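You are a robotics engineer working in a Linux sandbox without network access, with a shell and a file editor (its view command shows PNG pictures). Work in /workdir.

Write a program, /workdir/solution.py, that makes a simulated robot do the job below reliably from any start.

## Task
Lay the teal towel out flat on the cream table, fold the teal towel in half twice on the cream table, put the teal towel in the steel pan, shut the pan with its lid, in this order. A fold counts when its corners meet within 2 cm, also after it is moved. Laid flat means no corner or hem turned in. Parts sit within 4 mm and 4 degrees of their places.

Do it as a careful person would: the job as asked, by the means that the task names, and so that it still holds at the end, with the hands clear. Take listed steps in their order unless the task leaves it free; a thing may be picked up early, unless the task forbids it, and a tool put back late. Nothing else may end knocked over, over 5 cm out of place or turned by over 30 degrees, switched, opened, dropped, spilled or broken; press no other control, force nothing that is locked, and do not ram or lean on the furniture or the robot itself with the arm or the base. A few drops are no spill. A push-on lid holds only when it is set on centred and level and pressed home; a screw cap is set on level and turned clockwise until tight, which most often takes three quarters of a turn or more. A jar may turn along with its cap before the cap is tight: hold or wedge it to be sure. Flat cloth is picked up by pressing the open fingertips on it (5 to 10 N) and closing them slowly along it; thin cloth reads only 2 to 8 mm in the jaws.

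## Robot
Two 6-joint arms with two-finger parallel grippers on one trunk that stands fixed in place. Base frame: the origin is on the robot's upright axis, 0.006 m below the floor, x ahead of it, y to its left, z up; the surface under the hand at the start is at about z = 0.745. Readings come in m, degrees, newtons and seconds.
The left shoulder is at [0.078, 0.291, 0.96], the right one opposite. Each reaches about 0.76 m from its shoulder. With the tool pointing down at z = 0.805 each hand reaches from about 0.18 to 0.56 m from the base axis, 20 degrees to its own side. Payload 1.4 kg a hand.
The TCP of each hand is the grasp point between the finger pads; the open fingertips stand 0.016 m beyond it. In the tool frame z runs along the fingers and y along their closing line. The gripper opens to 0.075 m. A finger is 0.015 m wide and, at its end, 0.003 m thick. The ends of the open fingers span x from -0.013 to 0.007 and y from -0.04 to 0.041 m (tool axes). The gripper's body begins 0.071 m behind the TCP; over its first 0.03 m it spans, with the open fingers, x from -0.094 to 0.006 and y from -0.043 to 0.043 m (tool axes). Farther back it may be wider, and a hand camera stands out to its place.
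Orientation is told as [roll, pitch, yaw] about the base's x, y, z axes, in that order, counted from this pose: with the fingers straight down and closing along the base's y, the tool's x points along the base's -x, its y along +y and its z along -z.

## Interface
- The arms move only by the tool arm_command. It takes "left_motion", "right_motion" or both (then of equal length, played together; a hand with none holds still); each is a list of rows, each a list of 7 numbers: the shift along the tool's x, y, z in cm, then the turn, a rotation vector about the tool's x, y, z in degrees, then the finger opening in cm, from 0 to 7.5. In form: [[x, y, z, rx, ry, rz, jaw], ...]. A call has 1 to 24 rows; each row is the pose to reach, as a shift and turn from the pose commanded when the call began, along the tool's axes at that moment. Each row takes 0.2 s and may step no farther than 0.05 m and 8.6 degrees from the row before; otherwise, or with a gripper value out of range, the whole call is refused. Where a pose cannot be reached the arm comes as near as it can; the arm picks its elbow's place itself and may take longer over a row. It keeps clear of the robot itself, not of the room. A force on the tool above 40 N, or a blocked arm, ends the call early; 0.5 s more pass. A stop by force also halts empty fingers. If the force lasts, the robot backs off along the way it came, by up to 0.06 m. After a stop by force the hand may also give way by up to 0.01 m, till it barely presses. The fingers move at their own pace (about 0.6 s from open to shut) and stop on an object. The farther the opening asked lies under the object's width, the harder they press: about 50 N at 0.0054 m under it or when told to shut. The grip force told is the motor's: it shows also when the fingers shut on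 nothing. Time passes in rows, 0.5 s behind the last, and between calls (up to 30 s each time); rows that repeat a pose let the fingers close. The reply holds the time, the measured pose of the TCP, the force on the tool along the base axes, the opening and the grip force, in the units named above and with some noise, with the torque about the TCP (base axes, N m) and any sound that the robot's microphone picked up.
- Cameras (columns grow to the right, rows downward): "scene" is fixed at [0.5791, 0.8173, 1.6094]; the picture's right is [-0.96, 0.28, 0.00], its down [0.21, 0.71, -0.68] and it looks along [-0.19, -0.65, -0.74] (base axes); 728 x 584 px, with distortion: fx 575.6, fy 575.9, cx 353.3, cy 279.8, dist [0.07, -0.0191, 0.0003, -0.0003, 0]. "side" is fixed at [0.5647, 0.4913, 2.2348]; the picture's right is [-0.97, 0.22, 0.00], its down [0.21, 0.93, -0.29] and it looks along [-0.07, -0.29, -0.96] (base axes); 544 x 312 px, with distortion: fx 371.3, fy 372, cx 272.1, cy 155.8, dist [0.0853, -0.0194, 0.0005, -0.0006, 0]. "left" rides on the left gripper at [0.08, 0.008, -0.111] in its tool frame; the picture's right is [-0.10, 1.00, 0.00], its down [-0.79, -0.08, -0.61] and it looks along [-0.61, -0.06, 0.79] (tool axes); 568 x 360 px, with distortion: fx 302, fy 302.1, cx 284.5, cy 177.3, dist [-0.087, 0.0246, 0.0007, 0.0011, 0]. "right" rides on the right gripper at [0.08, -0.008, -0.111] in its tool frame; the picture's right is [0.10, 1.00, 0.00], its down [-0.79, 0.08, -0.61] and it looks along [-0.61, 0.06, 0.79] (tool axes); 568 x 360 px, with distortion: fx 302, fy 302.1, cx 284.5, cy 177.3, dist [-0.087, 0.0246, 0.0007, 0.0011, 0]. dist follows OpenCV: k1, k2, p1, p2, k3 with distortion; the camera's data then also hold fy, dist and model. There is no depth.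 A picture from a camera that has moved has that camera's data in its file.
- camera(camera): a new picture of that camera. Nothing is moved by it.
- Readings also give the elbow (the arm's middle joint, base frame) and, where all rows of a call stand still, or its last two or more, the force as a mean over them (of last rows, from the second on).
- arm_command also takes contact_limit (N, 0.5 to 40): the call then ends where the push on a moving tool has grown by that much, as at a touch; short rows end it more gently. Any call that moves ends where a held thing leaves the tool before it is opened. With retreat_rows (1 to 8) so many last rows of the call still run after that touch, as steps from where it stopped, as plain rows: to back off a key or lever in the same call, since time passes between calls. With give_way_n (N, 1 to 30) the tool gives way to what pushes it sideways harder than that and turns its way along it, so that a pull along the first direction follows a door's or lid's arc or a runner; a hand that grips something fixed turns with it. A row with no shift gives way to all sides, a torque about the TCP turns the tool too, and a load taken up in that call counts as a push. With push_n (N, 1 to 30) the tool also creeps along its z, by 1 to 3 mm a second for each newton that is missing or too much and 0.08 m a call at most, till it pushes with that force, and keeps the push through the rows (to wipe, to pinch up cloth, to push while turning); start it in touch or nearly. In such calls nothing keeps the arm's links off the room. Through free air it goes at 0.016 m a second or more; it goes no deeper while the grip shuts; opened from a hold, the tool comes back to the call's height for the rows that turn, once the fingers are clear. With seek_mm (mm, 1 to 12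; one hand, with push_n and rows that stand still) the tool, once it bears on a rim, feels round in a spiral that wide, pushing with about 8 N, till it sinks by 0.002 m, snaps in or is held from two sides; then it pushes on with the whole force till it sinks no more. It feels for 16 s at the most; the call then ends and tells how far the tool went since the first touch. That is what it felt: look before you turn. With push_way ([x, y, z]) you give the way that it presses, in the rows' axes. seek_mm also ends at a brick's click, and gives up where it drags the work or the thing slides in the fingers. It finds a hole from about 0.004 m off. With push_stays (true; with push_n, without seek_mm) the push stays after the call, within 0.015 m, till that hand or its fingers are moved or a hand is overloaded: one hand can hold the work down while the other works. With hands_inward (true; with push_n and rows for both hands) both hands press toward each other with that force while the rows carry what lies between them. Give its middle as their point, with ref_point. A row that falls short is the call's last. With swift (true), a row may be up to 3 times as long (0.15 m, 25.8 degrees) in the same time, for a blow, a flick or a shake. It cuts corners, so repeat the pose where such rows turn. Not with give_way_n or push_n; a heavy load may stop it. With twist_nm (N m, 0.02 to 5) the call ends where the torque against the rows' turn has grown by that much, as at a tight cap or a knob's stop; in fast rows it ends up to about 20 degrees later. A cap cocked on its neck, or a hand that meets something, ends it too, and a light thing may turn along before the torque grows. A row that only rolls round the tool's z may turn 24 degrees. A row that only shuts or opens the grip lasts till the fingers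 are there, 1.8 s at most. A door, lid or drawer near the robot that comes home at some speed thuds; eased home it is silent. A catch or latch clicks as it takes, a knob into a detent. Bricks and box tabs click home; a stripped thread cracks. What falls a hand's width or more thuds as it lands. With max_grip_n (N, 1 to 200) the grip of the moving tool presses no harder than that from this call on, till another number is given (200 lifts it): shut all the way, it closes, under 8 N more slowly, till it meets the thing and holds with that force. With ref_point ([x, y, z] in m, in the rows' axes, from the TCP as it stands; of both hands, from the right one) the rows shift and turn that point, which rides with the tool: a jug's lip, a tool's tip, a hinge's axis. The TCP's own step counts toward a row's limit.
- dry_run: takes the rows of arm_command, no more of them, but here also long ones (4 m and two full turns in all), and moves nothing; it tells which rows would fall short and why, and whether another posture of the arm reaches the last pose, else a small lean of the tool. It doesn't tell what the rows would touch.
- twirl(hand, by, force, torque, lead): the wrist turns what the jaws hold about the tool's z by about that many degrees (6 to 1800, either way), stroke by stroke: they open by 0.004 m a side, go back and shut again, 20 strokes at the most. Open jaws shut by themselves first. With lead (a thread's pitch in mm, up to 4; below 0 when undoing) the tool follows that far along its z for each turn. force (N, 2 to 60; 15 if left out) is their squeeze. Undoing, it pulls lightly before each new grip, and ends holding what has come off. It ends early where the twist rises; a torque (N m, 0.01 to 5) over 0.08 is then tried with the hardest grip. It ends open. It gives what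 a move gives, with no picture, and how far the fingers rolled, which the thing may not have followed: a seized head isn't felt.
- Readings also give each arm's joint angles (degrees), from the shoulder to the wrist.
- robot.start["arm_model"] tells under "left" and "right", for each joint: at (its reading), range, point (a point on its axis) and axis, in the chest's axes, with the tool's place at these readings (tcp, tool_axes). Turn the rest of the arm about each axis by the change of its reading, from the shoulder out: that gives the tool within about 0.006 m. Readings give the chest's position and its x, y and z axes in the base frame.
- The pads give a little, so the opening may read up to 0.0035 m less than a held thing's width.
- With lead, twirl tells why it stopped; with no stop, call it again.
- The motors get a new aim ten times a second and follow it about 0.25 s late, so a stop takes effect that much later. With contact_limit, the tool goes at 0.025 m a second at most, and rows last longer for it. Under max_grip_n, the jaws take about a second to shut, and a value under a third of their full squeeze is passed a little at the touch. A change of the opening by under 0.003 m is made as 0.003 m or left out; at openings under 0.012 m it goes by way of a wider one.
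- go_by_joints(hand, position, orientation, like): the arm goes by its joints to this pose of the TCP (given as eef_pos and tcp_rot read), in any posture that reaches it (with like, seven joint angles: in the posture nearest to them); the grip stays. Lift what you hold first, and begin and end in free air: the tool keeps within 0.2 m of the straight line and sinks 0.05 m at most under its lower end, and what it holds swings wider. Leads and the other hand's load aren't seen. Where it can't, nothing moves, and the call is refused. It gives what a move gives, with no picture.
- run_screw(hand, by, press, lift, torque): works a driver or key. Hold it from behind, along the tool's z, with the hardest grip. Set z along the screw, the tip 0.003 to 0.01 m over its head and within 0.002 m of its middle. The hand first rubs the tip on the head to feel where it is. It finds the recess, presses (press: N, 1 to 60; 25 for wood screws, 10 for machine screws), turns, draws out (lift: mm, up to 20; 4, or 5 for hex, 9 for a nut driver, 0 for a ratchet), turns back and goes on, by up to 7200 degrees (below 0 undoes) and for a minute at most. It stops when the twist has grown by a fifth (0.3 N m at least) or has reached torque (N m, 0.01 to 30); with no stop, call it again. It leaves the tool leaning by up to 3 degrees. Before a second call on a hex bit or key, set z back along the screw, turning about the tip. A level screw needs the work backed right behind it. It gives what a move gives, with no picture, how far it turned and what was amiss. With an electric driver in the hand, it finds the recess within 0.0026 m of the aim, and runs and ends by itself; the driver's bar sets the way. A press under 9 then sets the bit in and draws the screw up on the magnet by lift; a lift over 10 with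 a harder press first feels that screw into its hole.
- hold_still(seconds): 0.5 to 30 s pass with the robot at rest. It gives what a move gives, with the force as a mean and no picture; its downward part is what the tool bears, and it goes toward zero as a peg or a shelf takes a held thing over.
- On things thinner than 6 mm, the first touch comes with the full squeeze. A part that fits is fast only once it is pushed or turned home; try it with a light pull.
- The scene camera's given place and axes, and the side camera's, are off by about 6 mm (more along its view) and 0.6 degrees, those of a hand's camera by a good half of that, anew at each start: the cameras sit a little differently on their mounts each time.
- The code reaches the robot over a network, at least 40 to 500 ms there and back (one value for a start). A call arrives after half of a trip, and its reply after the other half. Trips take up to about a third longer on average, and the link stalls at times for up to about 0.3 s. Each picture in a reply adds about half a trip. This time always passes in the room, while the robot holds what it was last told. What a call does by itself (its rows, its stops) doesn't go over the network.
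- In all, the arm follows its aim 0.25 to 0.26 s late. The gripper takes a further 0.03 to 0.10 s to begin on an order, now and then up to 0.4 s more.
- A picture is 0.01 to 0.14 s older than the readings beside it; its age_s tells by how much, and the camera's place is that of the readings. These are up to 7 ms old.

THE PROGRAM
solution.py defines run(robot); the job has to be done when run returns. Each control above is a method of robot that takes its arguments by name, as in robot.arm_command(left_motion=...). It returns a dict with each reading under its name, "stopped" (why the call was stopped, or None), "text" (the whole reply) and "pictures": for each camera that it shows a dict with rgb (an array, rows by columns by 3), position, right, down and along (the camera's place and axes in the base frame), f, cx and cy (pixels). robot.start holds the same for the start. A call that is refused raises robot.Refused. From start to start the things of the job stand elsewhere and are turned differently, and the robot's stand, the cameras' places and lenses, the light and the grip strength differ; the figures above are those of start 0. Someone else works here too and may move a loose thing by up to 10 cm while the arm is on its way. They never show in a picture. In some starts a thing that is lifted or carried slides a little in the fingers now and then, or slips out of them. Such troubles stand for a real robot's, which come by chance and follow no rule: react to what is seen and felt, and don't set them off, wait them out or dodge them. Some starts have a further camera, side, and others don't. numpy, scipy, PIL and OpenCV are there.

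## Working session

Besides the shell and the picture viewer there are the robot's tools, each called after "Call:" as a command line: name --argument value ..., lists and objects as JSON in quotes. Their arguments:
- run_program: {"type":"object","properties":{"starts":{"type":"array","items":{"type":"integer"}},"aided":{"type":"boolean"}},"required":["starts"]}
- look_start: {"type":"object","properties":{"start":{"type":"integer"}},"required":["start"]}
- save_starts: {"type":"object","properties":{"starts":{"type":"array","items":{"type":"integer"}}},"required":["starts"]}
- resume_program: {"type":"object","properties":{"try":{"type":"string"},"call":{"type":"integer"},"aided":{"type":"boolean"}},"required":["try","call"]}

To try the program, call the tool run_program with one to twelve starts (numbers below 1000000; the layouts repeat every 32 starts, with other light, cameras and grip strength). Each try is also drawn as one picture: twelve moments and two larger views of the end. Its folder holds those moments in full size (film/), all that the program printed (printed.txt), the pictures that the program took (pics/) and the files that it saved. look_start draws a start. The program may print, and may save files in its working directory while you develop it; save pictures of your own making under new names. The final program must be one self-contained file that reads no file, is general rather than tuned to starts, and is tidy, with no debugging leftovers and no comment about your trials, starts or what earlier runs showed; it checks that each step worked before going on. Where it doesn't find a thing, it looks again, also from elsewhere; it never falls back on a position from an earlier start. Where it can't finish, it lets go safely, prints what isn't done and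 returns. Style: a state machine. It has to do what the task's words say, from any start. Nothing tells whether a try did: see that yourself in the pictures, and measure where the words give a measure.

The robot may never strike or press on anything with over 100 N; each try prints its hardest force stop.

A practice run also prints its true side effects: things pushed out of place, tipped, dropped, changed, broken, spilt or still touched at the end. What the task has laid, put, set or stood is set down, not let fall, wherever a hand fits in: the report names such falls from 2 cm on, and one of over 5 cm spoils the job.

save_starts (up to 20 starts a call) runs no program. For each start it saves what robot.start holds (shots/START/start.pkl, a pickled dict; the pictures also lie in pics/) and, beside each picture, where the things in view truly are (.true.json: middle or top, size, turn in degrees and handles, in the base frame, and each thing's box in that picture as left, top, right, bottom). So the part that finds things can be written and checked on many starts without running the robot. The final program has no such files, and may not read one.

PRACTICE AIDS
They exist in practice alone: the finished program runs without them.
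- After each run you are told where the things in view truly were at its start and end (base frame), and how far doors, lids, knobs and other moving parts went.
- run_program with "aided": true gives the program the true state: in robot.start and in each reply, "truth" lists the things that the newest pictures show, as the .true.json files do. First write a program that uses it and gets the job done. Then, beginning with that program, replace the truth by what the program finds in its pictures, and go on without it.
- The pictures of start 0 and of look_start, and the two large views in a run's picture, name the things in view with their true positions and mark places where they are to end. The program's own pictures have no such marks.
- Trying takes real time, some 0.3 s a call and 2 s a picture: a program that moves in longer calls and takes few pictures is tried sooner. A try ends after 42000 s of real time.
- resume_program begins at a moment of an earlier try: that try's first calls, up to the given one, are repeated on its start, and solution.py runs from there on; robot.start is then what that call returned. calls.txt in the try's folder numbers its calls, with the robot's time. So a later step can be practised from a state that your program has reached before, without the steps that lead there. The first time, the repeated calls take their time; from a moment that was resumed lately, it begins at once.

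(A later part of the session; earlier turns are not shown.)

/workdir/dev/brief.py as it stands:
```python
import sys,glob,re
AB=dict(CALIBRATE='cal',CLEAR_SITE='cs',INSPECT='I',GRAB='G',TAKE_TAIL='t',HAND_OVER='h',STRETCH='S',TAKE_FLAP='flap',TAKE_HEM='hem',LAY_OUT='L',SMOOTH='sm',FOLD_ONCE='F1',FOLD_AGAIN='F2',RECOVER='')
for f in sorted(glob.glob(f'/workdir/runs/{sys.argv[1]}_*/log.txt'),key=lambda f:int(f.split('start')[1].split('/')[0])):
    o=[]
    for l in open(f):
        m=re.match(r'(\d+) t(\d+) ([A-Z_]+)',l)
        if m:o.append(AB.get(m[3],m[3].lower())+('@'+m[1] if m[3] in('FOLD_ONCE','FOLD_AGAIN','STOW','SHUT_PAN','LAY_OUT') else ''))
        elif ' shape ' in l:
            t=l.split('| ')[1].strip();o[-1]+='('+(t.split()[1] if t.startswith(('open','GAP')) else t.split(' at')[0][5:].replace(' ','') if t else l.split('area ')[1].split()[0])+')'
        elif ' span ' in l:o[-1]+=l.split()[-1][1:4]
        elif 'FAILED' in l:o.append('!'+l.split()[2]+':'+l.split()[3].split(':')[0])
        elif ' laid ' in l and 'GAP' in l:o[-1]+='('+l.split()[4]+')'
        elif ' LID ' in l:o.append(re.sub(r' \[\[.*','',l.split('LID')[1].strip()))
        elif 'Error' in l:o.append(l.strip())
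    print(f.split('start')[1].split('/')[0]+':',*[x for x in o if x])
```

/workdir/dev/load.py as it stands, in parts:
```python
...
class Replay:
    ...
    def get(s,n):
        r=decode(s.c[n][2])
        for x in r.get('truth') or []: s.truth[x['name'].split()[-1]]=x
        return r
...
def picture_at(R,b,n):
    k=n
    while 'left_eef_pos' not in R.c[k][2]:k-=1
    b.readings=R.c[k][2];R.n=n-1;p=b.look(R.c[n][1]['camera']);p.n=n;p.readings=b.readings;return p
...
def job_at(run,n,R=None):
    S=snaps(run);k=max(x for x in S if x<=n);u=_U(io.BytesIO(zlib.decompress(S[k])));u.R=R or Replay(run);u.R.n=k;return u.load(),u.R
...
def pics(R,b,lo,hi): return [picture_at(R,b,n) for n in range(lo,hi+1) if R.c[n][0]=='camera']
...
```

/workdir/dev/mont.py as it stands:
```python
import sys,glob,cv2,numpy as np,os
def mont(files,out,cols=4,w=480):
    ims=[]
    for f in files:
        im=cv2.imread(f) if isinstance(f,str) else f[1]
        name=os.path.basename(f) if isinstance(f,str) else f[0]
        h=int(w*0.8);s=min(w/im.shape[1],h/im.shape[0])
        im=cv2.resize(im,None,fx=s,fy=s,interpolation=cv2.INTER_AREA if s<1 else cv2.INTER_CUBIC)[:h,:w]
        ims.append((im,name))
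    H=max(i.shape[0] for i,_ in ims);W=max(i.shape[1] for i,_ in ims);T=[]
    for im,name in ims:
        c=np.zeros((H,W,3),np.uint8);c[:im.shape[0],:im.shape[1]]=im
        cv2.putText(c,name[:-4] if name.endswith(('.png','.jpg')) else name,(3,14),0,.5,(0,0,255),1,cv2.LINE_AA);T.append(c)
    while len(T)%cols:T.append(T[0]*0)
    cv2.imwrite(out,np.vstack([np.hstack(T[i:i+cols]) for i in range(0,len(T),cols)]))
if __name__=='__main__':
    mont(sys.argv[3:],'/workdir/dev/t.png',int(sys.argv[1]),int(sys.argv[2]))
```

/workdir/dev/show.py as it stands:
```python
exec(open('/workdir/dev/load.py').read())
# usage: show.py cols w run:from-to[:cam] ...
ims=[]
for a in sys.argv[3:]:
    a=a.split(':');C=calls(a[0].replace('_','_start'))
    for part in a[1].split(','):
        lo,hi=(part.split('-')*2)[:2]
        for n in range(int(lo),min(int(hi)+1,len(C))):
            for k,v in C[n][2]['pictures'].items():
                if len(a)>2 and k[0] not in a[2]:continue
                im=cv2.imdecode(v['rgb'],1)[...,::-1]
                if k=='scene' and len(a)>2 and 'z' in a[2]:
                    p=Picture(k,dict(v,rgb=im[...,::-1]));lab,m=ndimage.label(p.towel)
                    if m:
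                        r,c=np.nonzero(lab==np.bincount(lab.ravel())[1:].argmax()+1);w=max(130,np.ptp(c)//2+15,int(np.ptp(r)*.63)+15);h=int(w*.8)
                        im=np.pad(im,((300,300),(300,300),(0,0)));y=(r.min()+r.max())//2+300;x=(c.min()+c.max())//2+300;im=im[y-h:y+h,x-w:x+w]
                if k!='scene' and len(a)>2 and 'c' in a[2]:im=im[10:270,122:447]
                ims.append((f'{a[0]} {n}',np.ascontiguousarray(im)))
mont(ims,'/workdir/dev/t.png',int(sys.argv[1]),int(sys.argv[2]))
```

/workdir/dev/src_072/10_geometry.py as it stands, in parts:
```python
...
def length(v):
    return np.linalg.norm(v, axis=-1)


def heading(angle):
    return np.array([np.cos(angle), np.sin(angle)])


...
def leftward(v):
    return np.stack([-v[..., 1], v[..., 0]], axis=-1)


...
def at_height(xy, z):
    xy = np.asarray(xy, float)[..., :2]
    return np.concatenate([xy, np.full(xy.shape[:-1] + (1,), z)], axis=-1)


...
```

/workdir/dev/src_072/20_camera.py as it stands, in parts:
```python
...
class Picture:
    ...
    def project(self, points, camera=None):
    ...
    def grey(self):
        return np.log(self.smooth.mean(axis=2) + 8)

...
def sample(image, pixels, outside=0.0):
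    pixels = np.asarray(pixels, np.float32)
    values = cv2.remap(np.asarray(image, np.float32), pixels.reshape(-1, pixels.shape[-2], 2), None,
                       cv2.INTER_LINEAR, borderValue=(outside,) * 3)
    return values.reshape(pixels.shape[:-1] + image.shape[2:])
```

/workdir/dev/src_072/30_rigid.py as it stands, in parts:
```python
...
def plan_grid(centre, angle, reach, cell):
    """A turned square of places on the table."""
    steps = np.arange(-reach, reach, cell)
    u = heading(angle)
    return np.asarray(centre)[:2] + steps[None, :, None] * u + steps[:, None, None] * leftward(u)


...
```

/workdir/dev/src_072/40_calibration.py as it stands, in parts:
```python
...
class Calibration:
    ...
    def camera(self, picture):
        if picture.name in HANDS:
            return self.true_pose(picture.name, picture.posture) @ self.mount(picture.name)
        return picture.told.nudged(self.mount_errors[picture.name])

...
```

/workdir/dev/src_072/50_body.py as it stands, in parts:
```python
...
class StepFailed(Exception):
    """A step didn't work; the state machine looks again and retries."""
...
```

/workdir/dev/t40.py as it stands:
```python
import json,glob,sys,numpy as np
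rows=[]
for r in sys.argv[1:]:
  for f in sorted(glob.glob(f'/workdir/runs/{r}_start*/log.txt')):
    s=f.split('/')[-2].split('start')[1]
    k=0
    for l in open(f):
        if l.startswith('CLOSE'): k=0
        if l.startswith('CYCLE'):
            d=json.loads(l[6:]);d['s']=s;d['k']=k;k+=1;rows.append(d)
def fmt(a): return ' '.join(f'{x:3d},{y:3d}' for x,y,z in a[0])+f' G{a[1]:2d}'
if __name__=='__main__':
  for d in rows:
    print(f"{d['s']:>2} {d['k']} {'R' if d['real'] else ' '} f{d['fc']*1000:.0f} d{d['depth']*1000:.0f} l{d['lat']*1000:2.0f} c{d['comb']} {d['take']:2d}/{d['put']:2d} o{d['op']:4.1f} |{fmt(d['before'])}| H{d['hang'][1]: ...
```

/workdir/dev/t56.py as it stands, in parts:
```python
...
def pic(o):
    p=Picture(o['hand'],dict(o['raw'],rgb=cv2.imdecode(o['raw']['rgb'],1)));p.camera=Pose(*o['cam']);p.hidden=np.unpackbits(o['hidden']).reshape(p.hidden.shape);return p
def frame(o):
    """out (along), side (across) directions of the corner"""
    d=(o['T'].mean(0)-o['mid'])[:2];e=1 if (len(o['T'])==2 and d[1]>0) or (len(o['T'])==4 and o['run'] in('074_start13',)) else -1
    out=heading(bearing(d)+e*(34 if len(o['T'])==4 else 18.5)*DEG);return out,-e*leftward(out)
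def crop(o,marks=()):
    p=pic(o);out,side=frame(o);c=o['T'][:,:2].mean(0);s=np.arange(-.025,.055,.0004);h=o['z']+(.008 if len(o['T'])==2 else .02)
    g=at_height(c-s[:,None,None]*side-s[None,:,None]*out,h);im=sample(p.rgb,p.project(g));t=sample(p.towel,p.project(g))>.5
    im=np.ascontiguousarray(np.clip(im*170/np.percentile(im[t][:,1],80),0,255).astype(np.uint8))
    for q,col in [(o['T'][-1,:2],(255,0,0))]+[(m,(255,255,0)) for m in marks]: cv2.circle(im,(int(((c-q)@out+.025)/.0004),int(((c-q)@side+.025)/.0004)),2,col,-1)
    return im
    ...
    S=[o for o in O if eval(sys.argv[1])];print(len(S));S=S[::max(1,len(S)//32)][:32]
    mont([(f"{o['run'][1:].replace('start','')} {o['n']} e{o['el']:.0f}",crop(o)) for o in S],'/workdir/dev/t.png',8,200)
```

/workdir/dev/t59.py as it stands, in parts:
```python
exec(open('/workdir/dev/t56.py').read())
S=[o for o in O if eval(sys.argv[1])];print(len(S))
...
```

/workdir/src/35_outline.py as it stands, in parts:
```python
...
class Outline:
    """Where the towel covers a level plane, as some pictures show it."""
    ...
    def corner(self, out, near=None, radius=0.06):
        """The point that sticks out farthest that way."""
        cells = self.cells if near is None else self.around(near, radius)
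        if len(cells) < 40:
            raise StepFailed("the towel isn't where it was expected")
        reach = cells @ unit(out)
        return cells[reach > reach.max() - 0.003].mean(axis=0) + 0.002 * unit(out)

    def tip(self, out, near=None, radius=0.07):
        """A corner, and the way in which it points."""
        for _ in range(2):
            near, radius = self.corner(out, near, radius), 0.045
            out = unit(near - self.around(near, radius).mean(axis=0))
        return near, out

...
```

```bash
cd /workdir; cat > src/37_stack.py <<'E'


# ---------------------------------------------------------------- measuring a fold

def spread(points):
    """The largest distance between any two points."""
    points = np.asarray(points)
    return length(points[:, None] - points).max()


class Stack:
    """Layers that end in a corner, which points between the ways out and side, as one picture shows them."""

    CELL, CLEAR_STEP = 0.001, 0.06

    def __init__(self, picture, z, corner, out, side):
        inward = np.arange(-0.025, 0.075, self.CELL)
        self.out, self.side = out, side
        self.grid = corner - inward[:, None, None] * side - inward[None, :, None] * out
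        pixels = picture.project(at_height(self.grid, z))
        self.cloth, self.grey = sample(picture.towel, pixels) > 0.5, sample(picture.grey, pixels)
        self.cells = self.grid[ndimage.binary_erosion(self.cloth)]
        if len(self.cells) < 1000:
            raise StepFailed("the towel isn't where it was expected")

    def sticking_out(self, *shares):
        """The outermost corners, seen along ways between side (share 0) and out (share 1)."""
        return [self.cells[np.argmax(self.cells @ (share * self.out + (1 - share) * self.side))] for share in shares]

    def top_corner(self):
        """Where the top layer's two edges meet; each shows as a step up from its own shadow."""
        score = (self.last_edges(self.cloth, self.grey) + 0.02) * (self.last_edges(self.cloth.T, self.grey.T).T + 0.02)
        return self.grid[np.unravel_index(score[:70, :70].argmax(), (70, 70))]

    def corners(self):
        return [self.top_corner()] + self.sticking_out(0.25, 0.5, 0.75)

    def last_edges(self, cloth, grey):
        """For each cell, how clearly an edge runs down its column from there, with no other edge farther in."""
        step = np.roll(grey, -2, axis=1) - np.roll(grey, 1, axis=1)
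        step -= np.maximum(ndimage.median_filter(step, (3, 13)), 0)
        step = np.where(np.roll(cloth, 3, axis=1), step / self.CLEAR_STEP, 1.0)
        step = np.clip(np.where(cloth, step, 0), -1.5, 1.5)
        lines = np.max([np.mean([np.roll(step, (-down, -round(slant * down)), axis=(0, 1)) for down in range(2, 24)], axis=0)
                        for slant in np.arange(-0.3, 0.31, 0.075)], axis=0)
        lines = np.interp(lines, (0.2, 0.7, 1.5), (0, 0.8, 1))
        lines[:, 72:] = 0
        return lines * (1 - np.max([np.roll(lines, -shift, axis=1) for shift in range(7, 28)], axis=0))
E
cat > dev/t57.py <<'E'
exec(open('/workdir/dev/t56.py').read())
S=[o for o in O if eval(sys.argv[1])];res=[];mode=sys.argv[2]
for o in S:
    p=pic(o);out,side=frame(o);h=o['z']+(.003 if mode=='notch' else .008 if len(o['T'])==2 else .018);T=o['T'][:,:2]
    try: c=Outline([p],h,T.mean(0),.12).corner(out+side,T.mean(0),.05);s=Stack(p,h,c,out,side)
    except StepFailed: continue
    if mode=='notch': o['m']=s.sticking_out(.15,.8);o['e']=np.ptp(np.array(o['m'])@side);o['g']=(T@side).max()-T[0]@side
    elif mode=='lat': o['m']=s.corners();o['e']=np.ptp(np.array(o['m'])@side);o['g']=(T[0]-T[1])@side
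    else: o['m']=s.corners();o['e']=spread(o['m']);o['g']=spread(T)
    res.append(o)
G=np.array([[o['e'],o['g']] for o in res])*1000
for lo,hi in ((0,3),(3,6),(6,9),(9,12),(12,15),(15,18),(18,21),(21,25),(25,99)): print(lo,hi,':',*np.sort(G[(G[:,0]>=lo-.01)&(G[:,0]<hi-.01),1]).round().astype(int))
res.sort(key=lambda o:-abs(o['e']-max(0,o['g'])))
mont([(f"{o['run'][1:].replace('start','')} {o['n']} {o['e']*1000:.0f}/{o['g']*1000:.0f}",crop(o,o['m'])[...,::-1].copy()) for o in res[:8]],'/workdir/dev/t.png',8,200)
E
python3 dev/t57.py "len(o['T'])==4 and o['el']<50 and abs(o['az']+90)<35" notch;  python3 dev/t57.py "len(o['T'])==4 and o['dist']<.32 and o['el']>72" gap; python3 dev/t57.py "len(o['T'])==2 and o['dist']<.33 and o['el']>70" lat
```

```text
0 3 : 0 0 0 0 0 0 0 0 1 2
3 6 : 0 0 0 0 3 4 5 5
6 9 : 2 5 6 7 7 7 8 12
9 12 : 0 0 7 9 10 10 11 12 13 14
12 15 : 0 0 5 11 13 14
15 18 : 11
18 21 : 19 25
21 25 : 25 27
25 99 : 20
0 3 :
3 6 : 21 30
6 9 : 21 30
9 12 : 12 12 12 13 17 19 25 28
12 15 : 10 12 12 12 14 14 15 15 15 15 16 16 16 17 18 18 21 30
15 18 : 14 14 14 15 16 17 17 17 17 18 18 18 18 18 19 19 19 34
18 21 : 15 17 17 18 19 20 20 20 21 22 22 23 23 23 25 37
21 25 : 21 22 22 22 23 23 23 24 25 28 36 45
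25 99 : 23 23 24 24 25 26 26 28 28 30 31 32 32 33 34 40 40 48 53
0 3 : -14 -14 -13 -12 -12 -12 -11 -11 -11 -11 -10 -10 -10 -10 -10 -9 -9 -9 -9 -8 -8 -7 -7 -7 -6 -5 -5 -5 -4 -4 -3 -3 -3 -3 -2 -2 -2 -2 -1 0 0 0 0 1 1 1 1 1 2 2 2 3 3 10
3 6 : -13 -10 -7 -7 -5 -5 -4 -2 1 2 2 2 3 3 3 3 3 5 6 6 9
6 9 : -9 -8 -7 -6 -5 -5 -5 6 7 7 8
9 12 : -11 -8 -8 11 12 14
12 15 : -12 12 12 13 15
15 18 : 15
18 21 :
21 25 :
25 99 :
```

```bash
cd /workdir; cat > /tmp/a.py <<'E'
import sys
sys.argv=['x','074'];__name__='x';exec(open('/workdir/dev/t40.py').read())
R=[d for d in rows if d['after'][1]<50]
for key in ('hang','end','t0','fc'):
  for v in sorted({d[key] for d in R}):
    A=np.array([d['off']+[d['dyaw']*-d['e']] for d in R if d[key]==v]);print(key,v,len(A),A.mean(0).round(),A.std(0).round())
print([(d['off'],d['dyaw'],d['size'],round(d['area'],4)) for d in R if d['real']])
E
python3 /tmp/a.py; for x in "13 248" "13 753" "8 859" "6 787"; do set -- $x; grep -A3 "^$2 t" runs/074_start$1/log.txt | grep shape | cut -c1-130; done; grep -B1 -A0 "shape.*open 1.0" runs/074_start14/log.txt | grep shape | cut -c1-125; grep -h -B2 "FAILED.*reaching_pose" runs/074_start{0,2}/log.txt | cut -c1-170; grep -h "STOP" runs/074_*/log.txt | sed 's/ *STOP [0-9]* //' | cut -c1-50 | sort | uniq -c
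```

```text
hang -25 9 [-21.  21.   0.] [6. 9. 4.]
hang 0 14 [-32.  22.   6.] [ 9. 14.  4.]
end 10 2 [-20.  38.   6.] [2. 2. 1.]
end 15 5 [-32.  14.   3.] [13. 10.  5.]
end 20 1 [-26.  21.   2.] [0. 0. 0.]
end 30 15 [-27.  22.   4.] [ 8. 12.  5.]
t0 12 14 [-29.  27.   4.] [10. 10.  5.]
t0 18 9 [-26.  14.   4.] [ 8. 11.  3.]
fc 0.018 12 [-30.  23.   3.] [11.  8.  5.]
fc 0.026 11 [-25.  21.   5.] [ 7. 15.  4.]
[([-26, 21], 2, [148, 226], 0.0285), ([-22, 36], 5, [159, 214], 0.0295), ([-19, 39], 7, [150, 212], 0.0295)]
     285 shape [397, -29] yaw -2 area 0.064 size [153, 455] w [112, 145] l [447, 446] ang [99, 127, 94, 101] rag 20 | gaps [-1, -1
     789 shape [400, -31] yaw -3 area 0.063 size [153, 454] w [104, 149] l [446, 448] ang [97, 121, 94, 87] rag 21 | gaps [5, 3, 5
     895 shape [398, 80] yaw -1 area 0.066 size [157, 481] w [137, 143] l [464, 445] ang [106, 129, 63, 100] rag 25 | gaps [1, -4,
     825 shape [397, 135] yaw 1 area 0.063 size [151, 449] w [114, 137] l [432, 430] ang [108, 142, 93, 111] rag 23 | gaps [-16, -
     188 shape [472, 101] yaw -2 area 0.128 size [300, 444] w [286, 292] l [438, 433] ang [100, 98, 101, 94] rag 6 | open 1.0
     593 shape [468, 104] yaw -1 area 0.127 size [301, 444] w [289, 278] l [436, 433] ang [101, 83, 107, 122] rag 18 | open 1
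     605 shape [492, 104] yaw -1 area 0.129 size [295, 448] w [289, 275] l [438, 439] ang [98, 91, 110, 134] rag 14 | open 1.
     748 shape [490, 109] yaw -2 area 0.127 size [296, 446] w [292, 275] l [442, 415] ang [101, 93, 101, 146] rag 15 | open 1
     789 shape [466, 103] yaw -0 area 0.127 size [298, 444] w [287, 279] l [439, 428] ang [98, 93, 107, 136] rag 15 | open 1.
     801 shape [489, 104] yaw -0 area 0.130 size [297, 446] w [290, 278] l [440, 434] ang [101, 98, 106, 139] rag 11 | open 1
     844 shape [473, 104] yaw 1 area 0.129 size [302, 443] w [286, 282] l [436, 429] ang [99, 97, 101, 141] rag 16 | open 1.0
     856 shape [497, 105] yaw 1 area 0.129 size [299, 446] w [289, 277] l [435, 435] ang [95, 97, 114, 137] rag 12 | open 1.0
     501 shape [444, 166] yaw 1 area 0.132 size [298, 451] w [287, 294] l [431, 445] ang [105, 139, 86, 100] rag 15 | open 1.0 [[300, -52, 9], [316, 371, 2], [593, 394, 2
501 t978 TAKE_HEM 
   FAILED at 522 reaching_pose:890 < as_read:896 < play:929 < move:914 < ease_off:1314 < press:1302 < pinch:1305 < pinch_tip:1406 < take_hem:1980
--
68 t118 TAKE_TAIL [3.8]
     74 hang 330 [-55, 81, 354]
   FAILED at 97 reaching_pose:890 < as_read:896 < play:929 < move:914 < ease_off:1314 < press:1302 < pinch:1305 < pinch_tip:1406 < pinch_lone_tip:1413 < take_tail:1923
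--
833 t1424 TAKE_TAIL [8.6]
     839 hang 245 [15, -21, 239]
   FAILED at 857 reaching_pose:890 < as_read:896 < play:929 < move:914 < ease_off:1314 < press:1302 < pinch:1305 < pinch_tip:1406 < pinch_lone_tip:1413 < take_tail:1923
      2 row 1 (left hand): the held thing left the tool
      1 row 1 (right hand): the force on the tool passed i
      4 row 1 (right hand): the held thing left the tool
      1 row 15 (right hand): the held thing left the tool
      1 row 20 (left hand): the held thing left the tool
      3 row 3 (left hand): the held thing left the tool
      1 row 4 (left hand): the held thing left the tool
      1 row 5 (right hand): the held thing left the tool
      1 row 7 (left hand): the force on the tool passed it
      4 row 8 (left hand): the force on the tool passed it
      1 row 8 (right hand): the force on the tool passed i
```

```bash
cd /workdir; python3 dev/show.py 4 400 074_13:280-285:l 074_13:784-789:l 074_6:820-825:l 074_8:890-895:lr 074_14:601-605:r 074_14:744-748:r 074_14:852-856:r
```

```text
(no output)
```

View /workdir/dev/t.png

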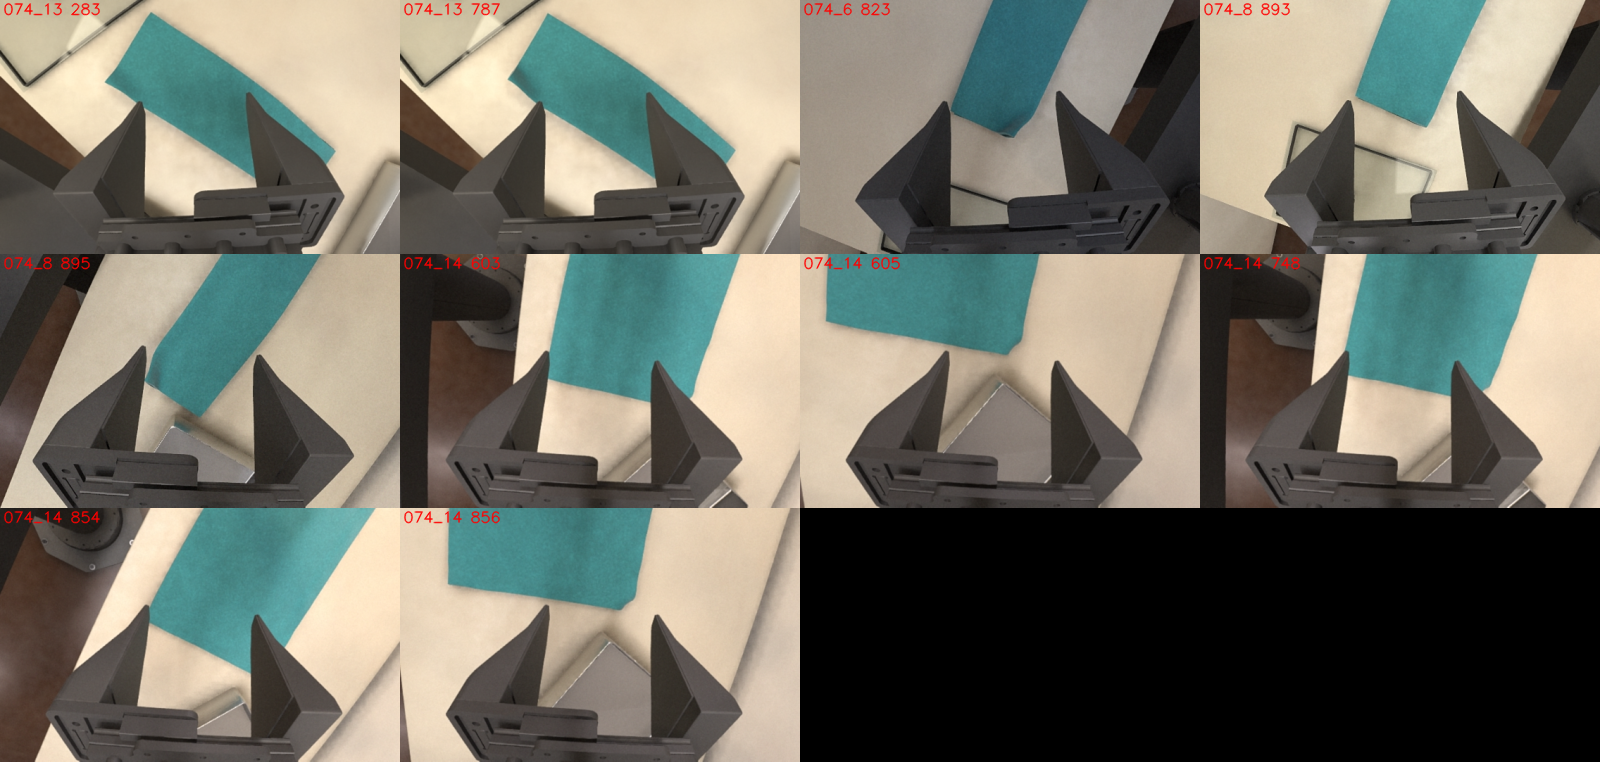

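```bash
cd /workdir; cat > dev/t61.py <<'E'
exec(open('/workdir/dev/load.py').read())
ims=[]
job,R=job_at('074_start13',279);b=job.body;z=job.scene.table_z
for p in pics(R,b,280,285):
    g=p.project(at_height(plan_grid((.35,.17),0,.1,.001),z+.005)[::-1,::-1]);im=sample(p.rgb,g).astype(np.uint8);im[sample(p.hidden,g)>.5,0]=255;im[sample(p.towel,g)>.5,1]=255;ims.append((p.name,im[...,::-1].copy()))
job,R=job_at('074_start14',590);b=job.body;z=job.scene.table_z
T=lambda i:next((np.array(x['own_corners']) for x in R.c[i][2].get('truth') or [] if 'towel' in x['name']),None)
C=T(605);k=np.argmax(C[:,0]-C[:,1]);print(k,C[k])
for n in range(190,len(R.c)):
    if R.c[n][0]=='camera' and R.c[n][1]['camera']!='scene' and T(n) is not None:
        p=picture_at(R,b,n);c=T(n)[k];px=p.project(c);d=length(p.camera.p-c)
        if d<.36 and 30<px[0]<540 and 30<px[1]<330 and not p.hidden[int(px[1]),int(px[0])]:
            s=np.linspace(-1,1,200)*.05*302/d;im=sample(p.rgb,np.stack(np.meshgrid(s,s),-1)+px).astype(np.uint8);ims.append((str(n),im[...,::-1].copy()))
mont(ims[:27],'/workdir/dev/t.png',9,170)
E
python3 dev/t61.py; python3 dev/brief.py 074 | grep ^14 >/dev/null; grep -E "^[0-9]+ t|held" runs/074_start14/log.txt | awk '$1>224 && $1<870' | sed 's/ t[0-9]* / /; s/^ *//' | grep -v "INSPECT\|RECOVER\|CLEAR" | tr '\n' ';' | sed 's/TAKE_//g; s/, /,/g'
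```

```text
1 [ 0.616 -0.106  0.746]
236 held2 o3.2 [[32,-14,-13],[36,-1,-6]];245 held2 o2.7 [[89,-140,-144],[40,1,-12]];251 GRAB ;265 held ('l',3,193);265 TAIL [7.3];293 held ('r',0,35);293 TAIL [4.3];310 GRAB ;336 held ('l',3,35);336 TAIL [3.9];365 held ('r',2,24);365 TAIL [4.3];382 GRAB ;396 held ('l',3,46);396 TAIL [5.0];443 held ('r',2,48);443 TAIL [4.2];467 held ('l',0,43) ('r',2,46);467 STRETCH [6.2,3.6];479 FLAP [5.9,3.6];500 held ('l',3,35) ('r',2,45);500 LAY_OUT [3.8,3.6];517 HEM ;540 held ('l',3,34) ('r',2,29);540 LAY_OUT [3.9,9.0];555 HEM ;577 held ('l',3,34) ('r',2,44);577 LAY_OUT [3.9,4.3];593 SMOOTH ;605 GRAB ;618 held ('r',2,42);618 TAIL [4.1];647 held ('l',0,40);647 TAIL [4.3];690 held ('l',0,39) ('r',2,47);690 STRETCH [4.1,7.6];703 FLAP [4.1,7.0];722 held ('l',3,35) ('r',2,42);722 LAY_OUT [3.8,6.9];738 SMOOTH ;748 HEM ;771 held ('l',3,35) ('r',2,40);771 LAY_OUT [3.5,4.3];789 SMOOTH ;801 HEM ;825 held ('l',3,35) ('r',2,44);825 LAY_OUT [3.4,3.9];844 SMOOTH ;856 GRAB ;
```

View /workdir/dev/t.png

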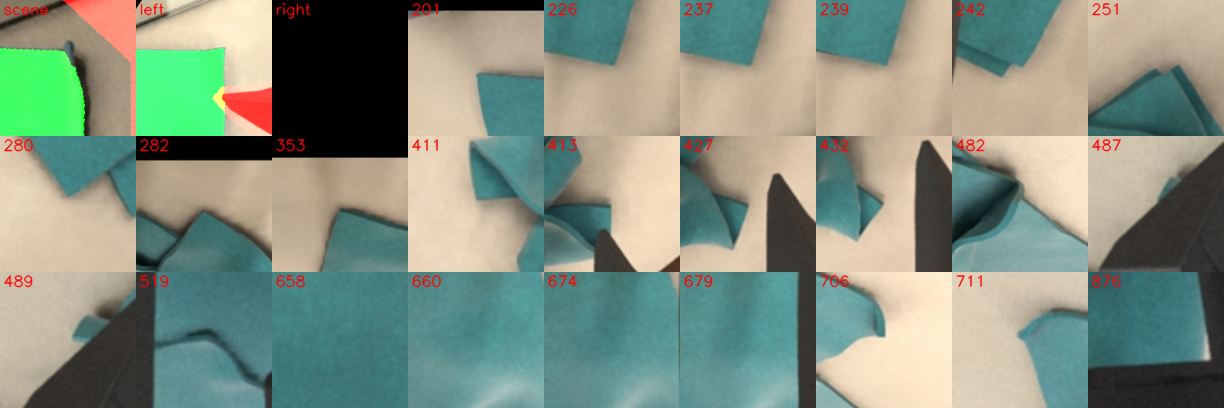

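```bash
cd /workdir; cat > dev/t62.py <<'E'
exec(open('/workdir/dev/load.py').read())
__name__='x';exec(open('/workdir/dev/t40.py').read())
C={}
for d in rows:
    if d['after'][1]>50 or d['t0']>15: continue
    run=f"{sys.argv[1]}_start{d['s']}";job,R=job_at(run,d['n'],C.get(run));C[run]=R;b=job.body
    X=lambda i:next((x for x in R.c[i][2].get('truth') or [] if 'towel' in x['name']),None)
    nd=[i for i in range(d['n0'],d['n']) if R.c[i][2].get('right_opening',1)<.02][-1];b.readings=R.c[nd][2];t=b.tip('right')
    w=d['e']*leftward(heading(d['yaw']));A=np.c_[heading(d['yaw']),w];g=lambda v:'%4d,%4d'%tuple(np.round(1000*(np.asarray(v)-t)[:2]@A))
    print(d['s'],d['hang'],d['end'],'d',d['depth'],'z',round((t[2]-job.scene.table_z)*1000),*[g(np.mean(X(i)['own_corners'],0))+' /'+g(X(i)['centre']) for i in (nd,d['n'])],d['off'])
E
python3 dev/t62.py 074
```

```text
12 -25 30 d 0.038 z 33    8,   9 / -58, -59    4,  49 / -59, -57 [-37, 29]
12 0 30 d 0.038 z 31   26,  12 / -41, -58   21,  53 / -42, -55 [-24, 24]
13 0 30 d 0.028 z 32    9,   8 / -48, -59    9,  52 / -49, -57 [-27, 40]
13 0 30 d 0.038 z 30    7,   7 / -47, -71    1,  40 / -47, -70 [-39, 29]
16 -25 30 d 0.038 z 36   16,   6 / -49, -62   19,  47 / -49, -59 [-21, 20]
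16 -25 15 d 0.038 z 27   11,   5 / -56, -53   10,  57 / -57, -50 [-23, 20]
16 0 20 d 0.028 z 30   15,   7 / -44, -62   11,  49 / -46, -60 [-26, 21]
2 0 30 d 0.028 z 32   15,   7 / -50, -61   13,  49 / -51, -58 [-23, 16]
2 -25 15 d 0.038 z 34   16,   1 / -49, -55   10,  58 / -51, -51 [-14, 12]
2 -25 30 d 0.038 z 26   12,   8 / -54, -51    8,  58 / -55, -48 [-19, 19]
21 0 30 d 0.028 z 36    5,   7 / -61, -58   -3,  52 / -62, -56 [-42, 29]
24 0 30 d 0.038 z 38   14,   8 / -50, -61    4,  54 / -52, -58 [-36, 48]
27 0 15 d 0.028 z 31   -3,   7 / -63, -63   -9,  45 / -65, -61 [-51, 29]
6 -25 10 d 0.028 z 39   22,   4 / -43, -55   19,  48 / -44, -50 [-19, 39]
```

```bash
cd /workdir; wc -l src/*.py; cat src/00_head.py src/10_geometry.py src/20_camera.py
```

```text
    24 src/00_head.py
   198 src/10_geometry.py
    94 src/20_camera.py
   208 src/30_rigid.py
    62 src/32_table.py
   113 src/35_outline.py
    48 src/37_stack.py
    90 src/40_calibration.py
   235 src/50_body.py
   190 src/60_world.py
   251 src/70_cloth.py
   257 src/75_lid.py
   500 src/80_job.py
  2270 total
"""Spread a towel, fold it twice, lay it in a pan and shut the pan with its lid.

The job is a state machine (class Job, at the end). Every state looks before it acts, and the
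state after it checks the result. Lengths are in metres, in the base frame; angles are in
radians unless a name or a comment says degrees.
"""
import itertools
from collections import Counter
from contextlib import suppress
from dataclasses import dataclass
from enum import Enum, auto
from functools import cached_property

import cv2
import numpy as np
from scipy import ndimage
from scipy.optimize import least_squares
from scipy.spatial.transform import Rotation

HANDS = ("left", "right")
OTHER = {"left": "right", "right": "left"}
SIDE = {"left": 1.0, "right": -1.0}
DEG = np.pi / 180
UP = np.array([0.0, 0.0, 1.0])


# ---------------------------------------------------------------- geometry

def unit(v):
    return v / np.maximum(np.linalg.norm(v, axis=-1, keepdims=True), 1e-9)


def length(v):
    return np.linalg.norm(v, axis=-1)


def heading(angle):
    return np.array([np.cos(angle), np.sin(angle)])


def bearing(v):
    return np.arctan2(v[..., 1], v[..., 0])


def leftward(v):
    return np.stack([-v[..., 1], v[..., 0]], axis=-1)


def wrap(angle, period=2 * np.pi):
    return (angle + period / 2) % period - period / 2


def at_height(xy, z):
    xy = np.asarray(xy, float)[..., :2]
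    return np.concatenate([xy, np.full(xy.shape[:-1] + (1,), z)], axis=-1)


def turn(vector):
    """Matrix of a rotation vector."""
    return cv2.Rodrigues(np.asarray(vector, float))[0]


def turn_vector(matrix):
    return Rotation.from_matrix(matrix).as_rotvec()


def rectangle(centre, angle, half):
    """Corners, anticlockwise."""
    u = heading(angle)
    signs = np.array([[1, 1], [-1, 1], [-1, -1], [1, -1]]) * half
    return np.asarray(centre)[:2] + signs @ np.array([u, leftward(u)])


def segment_distance(points, a, b):
    share = np.sum((points - a) * (b - a), -1) / np.maximum(np.sum((b - a) ** 2, -1), 1e-12)
    return length(points - a - np.clip(share, 0, 1)[..., None] * (b - a))


@dataclass
class Pose:
    """A place and, as columns, three axes."""
    p: np.ndarray
    axes: np.ndarray

    def to_base(self, points):
        return np.asarray(points) @ self.axes.T + self.p

    def from_base(self, points):
        return (np.asarray(points) - self.p) @ self.axes

    def __matmul__(self, other):
        return Pose(self.to_base(other.p), self.axes @ other.axes)

    def inverse(self):
        return Pose(-self.p @ self.axes, self.axes.T)

    def shifted(self, by):
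        return Pose(self.p + by, self.axes)

    def nudged(self, error):
        """Shifted by error[:3] and turned by error[3:], in its own axes."""
        return self @ Pose(error[:3], turn(error[3:]))

    def towards(self, other, share):
        return Pose(self.p + share * (other.p - self.p),
                    self.axes @ turn(share * turn_vector(self.axes.T @ other.axes)))

    @property
    def yaw(self):
        return bearing(self.axes[:, 0])


def level_pose(xy, z, yaw):
    return Pose(at_height(xy, z), turn(UP * yaw))


def refined(points, count=3):
    """A line through these points, in finer steps and without its first point."""
    return np.vstack([np.linspace(a, b, count + 1)[1:] for a, b in zip(points, points[1:])])


def border(centre, angle, half):
    """Points all round a rectangle."""
    return refined(rectangle(centre, angle, half)[[0, 1, 2, 3, 0]], 10)


def outside(place, half, points):
    """How far points lie outside a rectangle, seen from above; below zero if inside."""
    beyond = np.abs(place.from_base(at_height(points, place.p[2]))[..., :2]) - half
    return length(np.maximum(beyond, 0)) + np.minimum(beyond.max(axis=-1), 0)


# ---------------------------------------------------------------- the robot's build

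SHOULDER = {hand: np.array([0.06, 0.30 * SIDE[hand], 0.96]) for hand in HANDS}
SHOULDER_LINK, UPPER_ARM, WRIST_LINK = 0.02, 0.264, 0.074
FOREARM, FOREARM_BEND = np.hypot(0.245, 0.06), np.arctan2(0.06, 0.245)
WRIST_TO_TCP = np.array([0.044, 0.0, 0.1664])
FINGERTIP = 0.016
TIP = np.array([-0.003, 0.0, FINGERTIP])
JAW_OPEN = 0.075
TOOL_DOWN = np.diag([-1.0, 1.0, -1.0])
# A posture: swing of the arm, shoulder, elbow, wrist pitch, wrist sway, roll.
POSTURE_LOW = np.array([-140, -60, 33, -88, -80, -118]) * DEG
POSTURE_HIGH = np.array([140, 110, 168, 88, 80, 118]) * DEG
# Balls (x, y, z, radius) that fill the hand, in the tool's axes.
HAND_BALLS = np.array([
    [-0.006, 0, -0.005, 0.016], [-0.018, 0, -0.035, 0.028], [-0.025, 0, -0.075, 0.036],
    [-0.063, 0, -0.080, 0.036], [-0.044, 0.045, -0.078, 0.028], [-0.044, -0.045, -0.078, 0.028],
    [-0.044, 0, -0.120, 0.036], [-0.044, 0, -0.166, 0.042], [0.005, 0, -0.125, 0.016],
    [0.040, 0, -0.120, 0.016], [0.082, 0, -0.115, 0.026]])
FINGER = np.array([[0.009, -0.003, 0.018], [0.009, 0.006, 0.018], [-0.015, -0.003, 0.018], [-0.075, -0.003, -0.06],
                   [-0.004, -0.003, -0.072], [-0.004, 0.029, -0.072], [-0.004, 0.033, -0.055], [-0.075, 0.033, -0.06]])
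PALM = np.array([[-0.094, -0.065, -0.101], [0.002, 0.065, -0.059]])
DECK = np.array([[-0.08, -0.452, 0.80], [0.162, 0.452, 0.88]])
MAST = np.array([[-0.03, -0.03, 0.88], [0.03, 0.03, 1.45]])


def forward(hand, posture):
    """Pose of the TCP and the places of the arm's joints."""
    swing, shoulder, elbow, wrist, sway, roll = posture
    out = np.array([np.cos(swing), np.sin(swing), 0.0])
    side = np.array([-out[1], out[0], 0.0])

    def dipped(angle):
        return np.cos(angle) * out - np.sin(angle) * UP

    fore = shoulder + elbow - np.pi / 2
    link, x = dipped(fore + wrist), dipped(fore + wrist + np.pi / 2)
    joints = np.cumsum([SHOULDER[hand] + SHOULDER_LINK * out, UPPER_ARM * dipped(shoulder - np.pi / 2),
                        FOREARM * dipped(fore - FOREARM_BEND), WRIST_LINK * link, -0.07 * x], axis=0)
    z = np.cos(sway) * link + np.sin(sway) * side
    y = np.cos(sway) * side - np.sin(sway) * link
    axes = np.array([np.cos(roll) * x + np.sin(roll) * y, np.cos(roll) * y - np.sin(roll) * x, z]).T
    return Pose(joints[3] + axes @ WRIST_TO_TCP, axes), joints


def posture_for(hand, pose):
    """The elbow-up posture for a pose; beyond reach, the stretched one."""
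    x, z = pose.axes[:, 0], pose.axes[:, 2]
    wrist = pose.p - pose.axes @ WRIST_TO_TCP - SHOULDER[hand]
    swing = np.arctan2(wrist[1], wrist[0])
    out = np.array([np.cos(swing), np.sin(swing), 0.0])
    side = np.array([-out[1], out[0], 0.0])
    pitch, sway = np.arctan2(-z[2], z @ out), np.arcsin(np.clip(z @ side, -1, 1))
    ahead = wrist @ out - SHOULDER_LINK - WRIST_LINK * np.cos(pitch)
    above = wrist[2] + WRIST_LINK * np.sin(pitch)
    span = np.hypot(ahead, above)
    rise = np.arctan2(above, ahead) + np.arccos(
        min(1.0, (UPPER_ARM ** 2 + span ** 2 - FOREARM ** 2) / (2 * UPPER_ARM * span)))
    fore = FOREARM_BEND - np.arctan2(above - UPPER_ARM * np.sin(rise), ahead - UPPER_ARM * np.cos(rise))
    link = np.cos(pitch) * out - np.sin(pitch) * UP
    roll = np.arctan2(x @ (np.cos(sway) * side - np.sin(sway) * link),
                      x @ (-np.sin(pitch) * out - np.cos(pitch) * UP))
    return np.array([swing, np.pi / 2 - rise, fore + rise, pitch - fore, sway, roll])


def slack(posture):
    """Angle left to the nearest end of a joint."""
    return min(np.min(posture - POSTURE_LOW), np.min(POSTURE_HIGH - posture))


def arm_balls(hand, posture):
    """Balls (x, y, z, radius) that fill the arm; those of the hand come first."""
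    pose, joints = forward(hand, posture)
    share = np.linspace(0, 1, 6)[:, None]
    centres = np.vstack([pose.to_base(HAND_BALLS[:, :3]), joints[0] + share * (joints[1] - joints[0]),
                         joints[1] + 0.055 * UP * (1 - share) + share * (joints[2] - joints[1]), joints[4]])
    return np.column_stack([centres, np.r_[HAND_BALLS[:, 3], np.full(13, 0.046)]])


def ball_gap(first, second):
    return np.min(length(first[:, None, :3] - second[None, :, :3]) - first[:, None, 3] - second[None, :, 3])


def box_gap(centres, radii, box):
    return np.min(length(centres - np.clip(centres, *box)) - radii)


def box_corners(box, count=2):
    """The corners of a box, or a finer grid in it."""
    return np.array(list(itertools.product(*np.linspace(*box, count).T)))


# ---------------------------------------------------------------- pictures

class Picture:
    """A picture with its lens and the pose of its camera (axes: right, down, along)."""

    def __init__(self, name, data):
        self.name = name
        self.rgb = np.asarray(data["rgb"], np.uint8)
        self.focal = np.array([data["f"], data.get("fy", data["f"])], float)
        self.middle = np.array([data["cx"], data["cy"]], float)
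        self.dist = np.asarray(data.get("dist", np.zeros(5)), float)
        axes = np.column_stack([data["right"], data["down"], data["along"]])
        self.told = Pose(np.asarray(data["position"], float), turn(turn_vector(axes)))
        self.camera = self.told
        self.posture = None
        self.hidden = np.zeros(self.rgb.shape[:2], np.uint8)

    def project(self, points, camera=None):
        local = (camera or self.camera).from_base(points)
        x, y = np.moveaxis(local[..., :2] / np.maximum(local[..., 2:], 1e-3), -1, 0)
        k1, k2, p1, p2, k3 = self.dist
        r2 = np.minimum(x * x + y * y, 1.8)
        xy = np.clip(x * y, -1, 1)
        gain = 1 + r2 * (k1 + r2 * (k2 + r2 * k3))
        bent = np.stack([x * gain + 2 * p1 * xy + p2 * (r2 + 2 * np.minimum(x * x, 1.8)),
                         y * gain + 2 * p2 * xy + p1 * (r2 + 2 * np.minimum(y * y, 1.8))], axis=-1)
        return np.clip(bent * self.focal + self.middle, -2e4, 2e4)

    def hide_balls(self, balls):
        for ball, pixel, local in zip(balls, self.project(balls[:, :3]), self.camera.from_base(balls[:, :3])):
            if local[2] > 0.45 * length(local):
                radius = self.focal[0] * ball[3] * length(local) / local[2] ** 2
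                cv2.circle(self.hidden, pixel.round().astype(int).tolist(), int(radius), 1, -1)

    def hide_hull(self, points):
        local = self.camera.from_base(points)
        ahead = points[local[:, 2] > 0.4 * length(local)]
        if len(ahead) > 2:
            cv2.fillConvexPoly(self.hidden, cv2.convexHull(self.project(ahead).round().astype(np.int32)), 1)

    def hide_fingers(self, tool, jaw):
        """Mask the fingers and the body of a hand."""
        for side in (1, -1):
            self.hide_hull(tool.to_base((FINGER + [0, jaw / 2, 0]) * [1, side, 1]))
        self.hide_hull(tool.to_base(box_corners(PALM)))

    @cached_property
    def smooth(self):
        return cv2.GaussianBlur(self.rgb.astype(np.float32), (0, 0), 0.7)

    @cached_property
    def tealness(self):
        """How much more green and blue than red each pixel is, beyond the bright table's share."""
        red, green, blue = np.moveaxis(self.smooth + 6, 2, 0)
        ratio = np.log((green + blue) / 2 / red)
        bright = red >= 0.75 * np.percentile(red[::4, ::4], 96)
        return ratio - np.percentile(ratio[bright], 30)

    @cached_property
    def towel(self):
        """Mask of the teal pixels."""
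        _, green, blue = np.moveaxis(self.smooth + 6, 2, 0)
        sure = ((self.tealness > 0.5) & (np.abs(np.log(green / blue)) < 0.32)).astype(np.uint8)
        sure = cv2.morphologyEx(sure, cv2.MORPH_OPEN, disc(1))
        grown = ndimage.binary_dilation(sure, iterations=40, mask=self.tealness > 0.4)
        grown = ndimage.binary_dilation(grown, iterations=4, mask=self.tealness > 0.29)
        return cv2.morphologyEx(grown.astype(np.uint8), cv2.MORPH_CLOSE, disc(2))

    @cached_property
    def grey(self):
        return np.log(self.smooth.mean(axis=2) + 8)

    @cached_property
    def clear_grey(self):
        """Log brightness; not a number on the robot and on the towel."""
        return np.where(cv2.dilate(self.hidden | self.towel, disc(3)) > 0, np.float32(np.nan), self.grey)

    @cached_property
    def dark_lines(self):
        lines = cv2.morphologyEx(self.grey, cv2.MORPH_BLACKHAT, disc(9 if self.name in HANDS else 4))
        return np.where(np.isnan(self.clear_grey), np.float32(np.nan), lines)


def disc(radius):
    return cv2.getStructuringElement(cv2.MORPH_ELLIPSE, (2 * radius + 1,) * 2)


def sample(image, pixels, outside=0.0):
    pixels = np.asarray(pixels, np.float32)
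    values = cv2.remap(np.asarray(image, np.float32), pixels.reshape(-1, pixels.shape[-2], 2), None,
                       cv2.INTER_LINEAR, borderValue=(outside,) * 3)
    return values.reshape(pixels.shape[:-1] + image.shape[2:])
```

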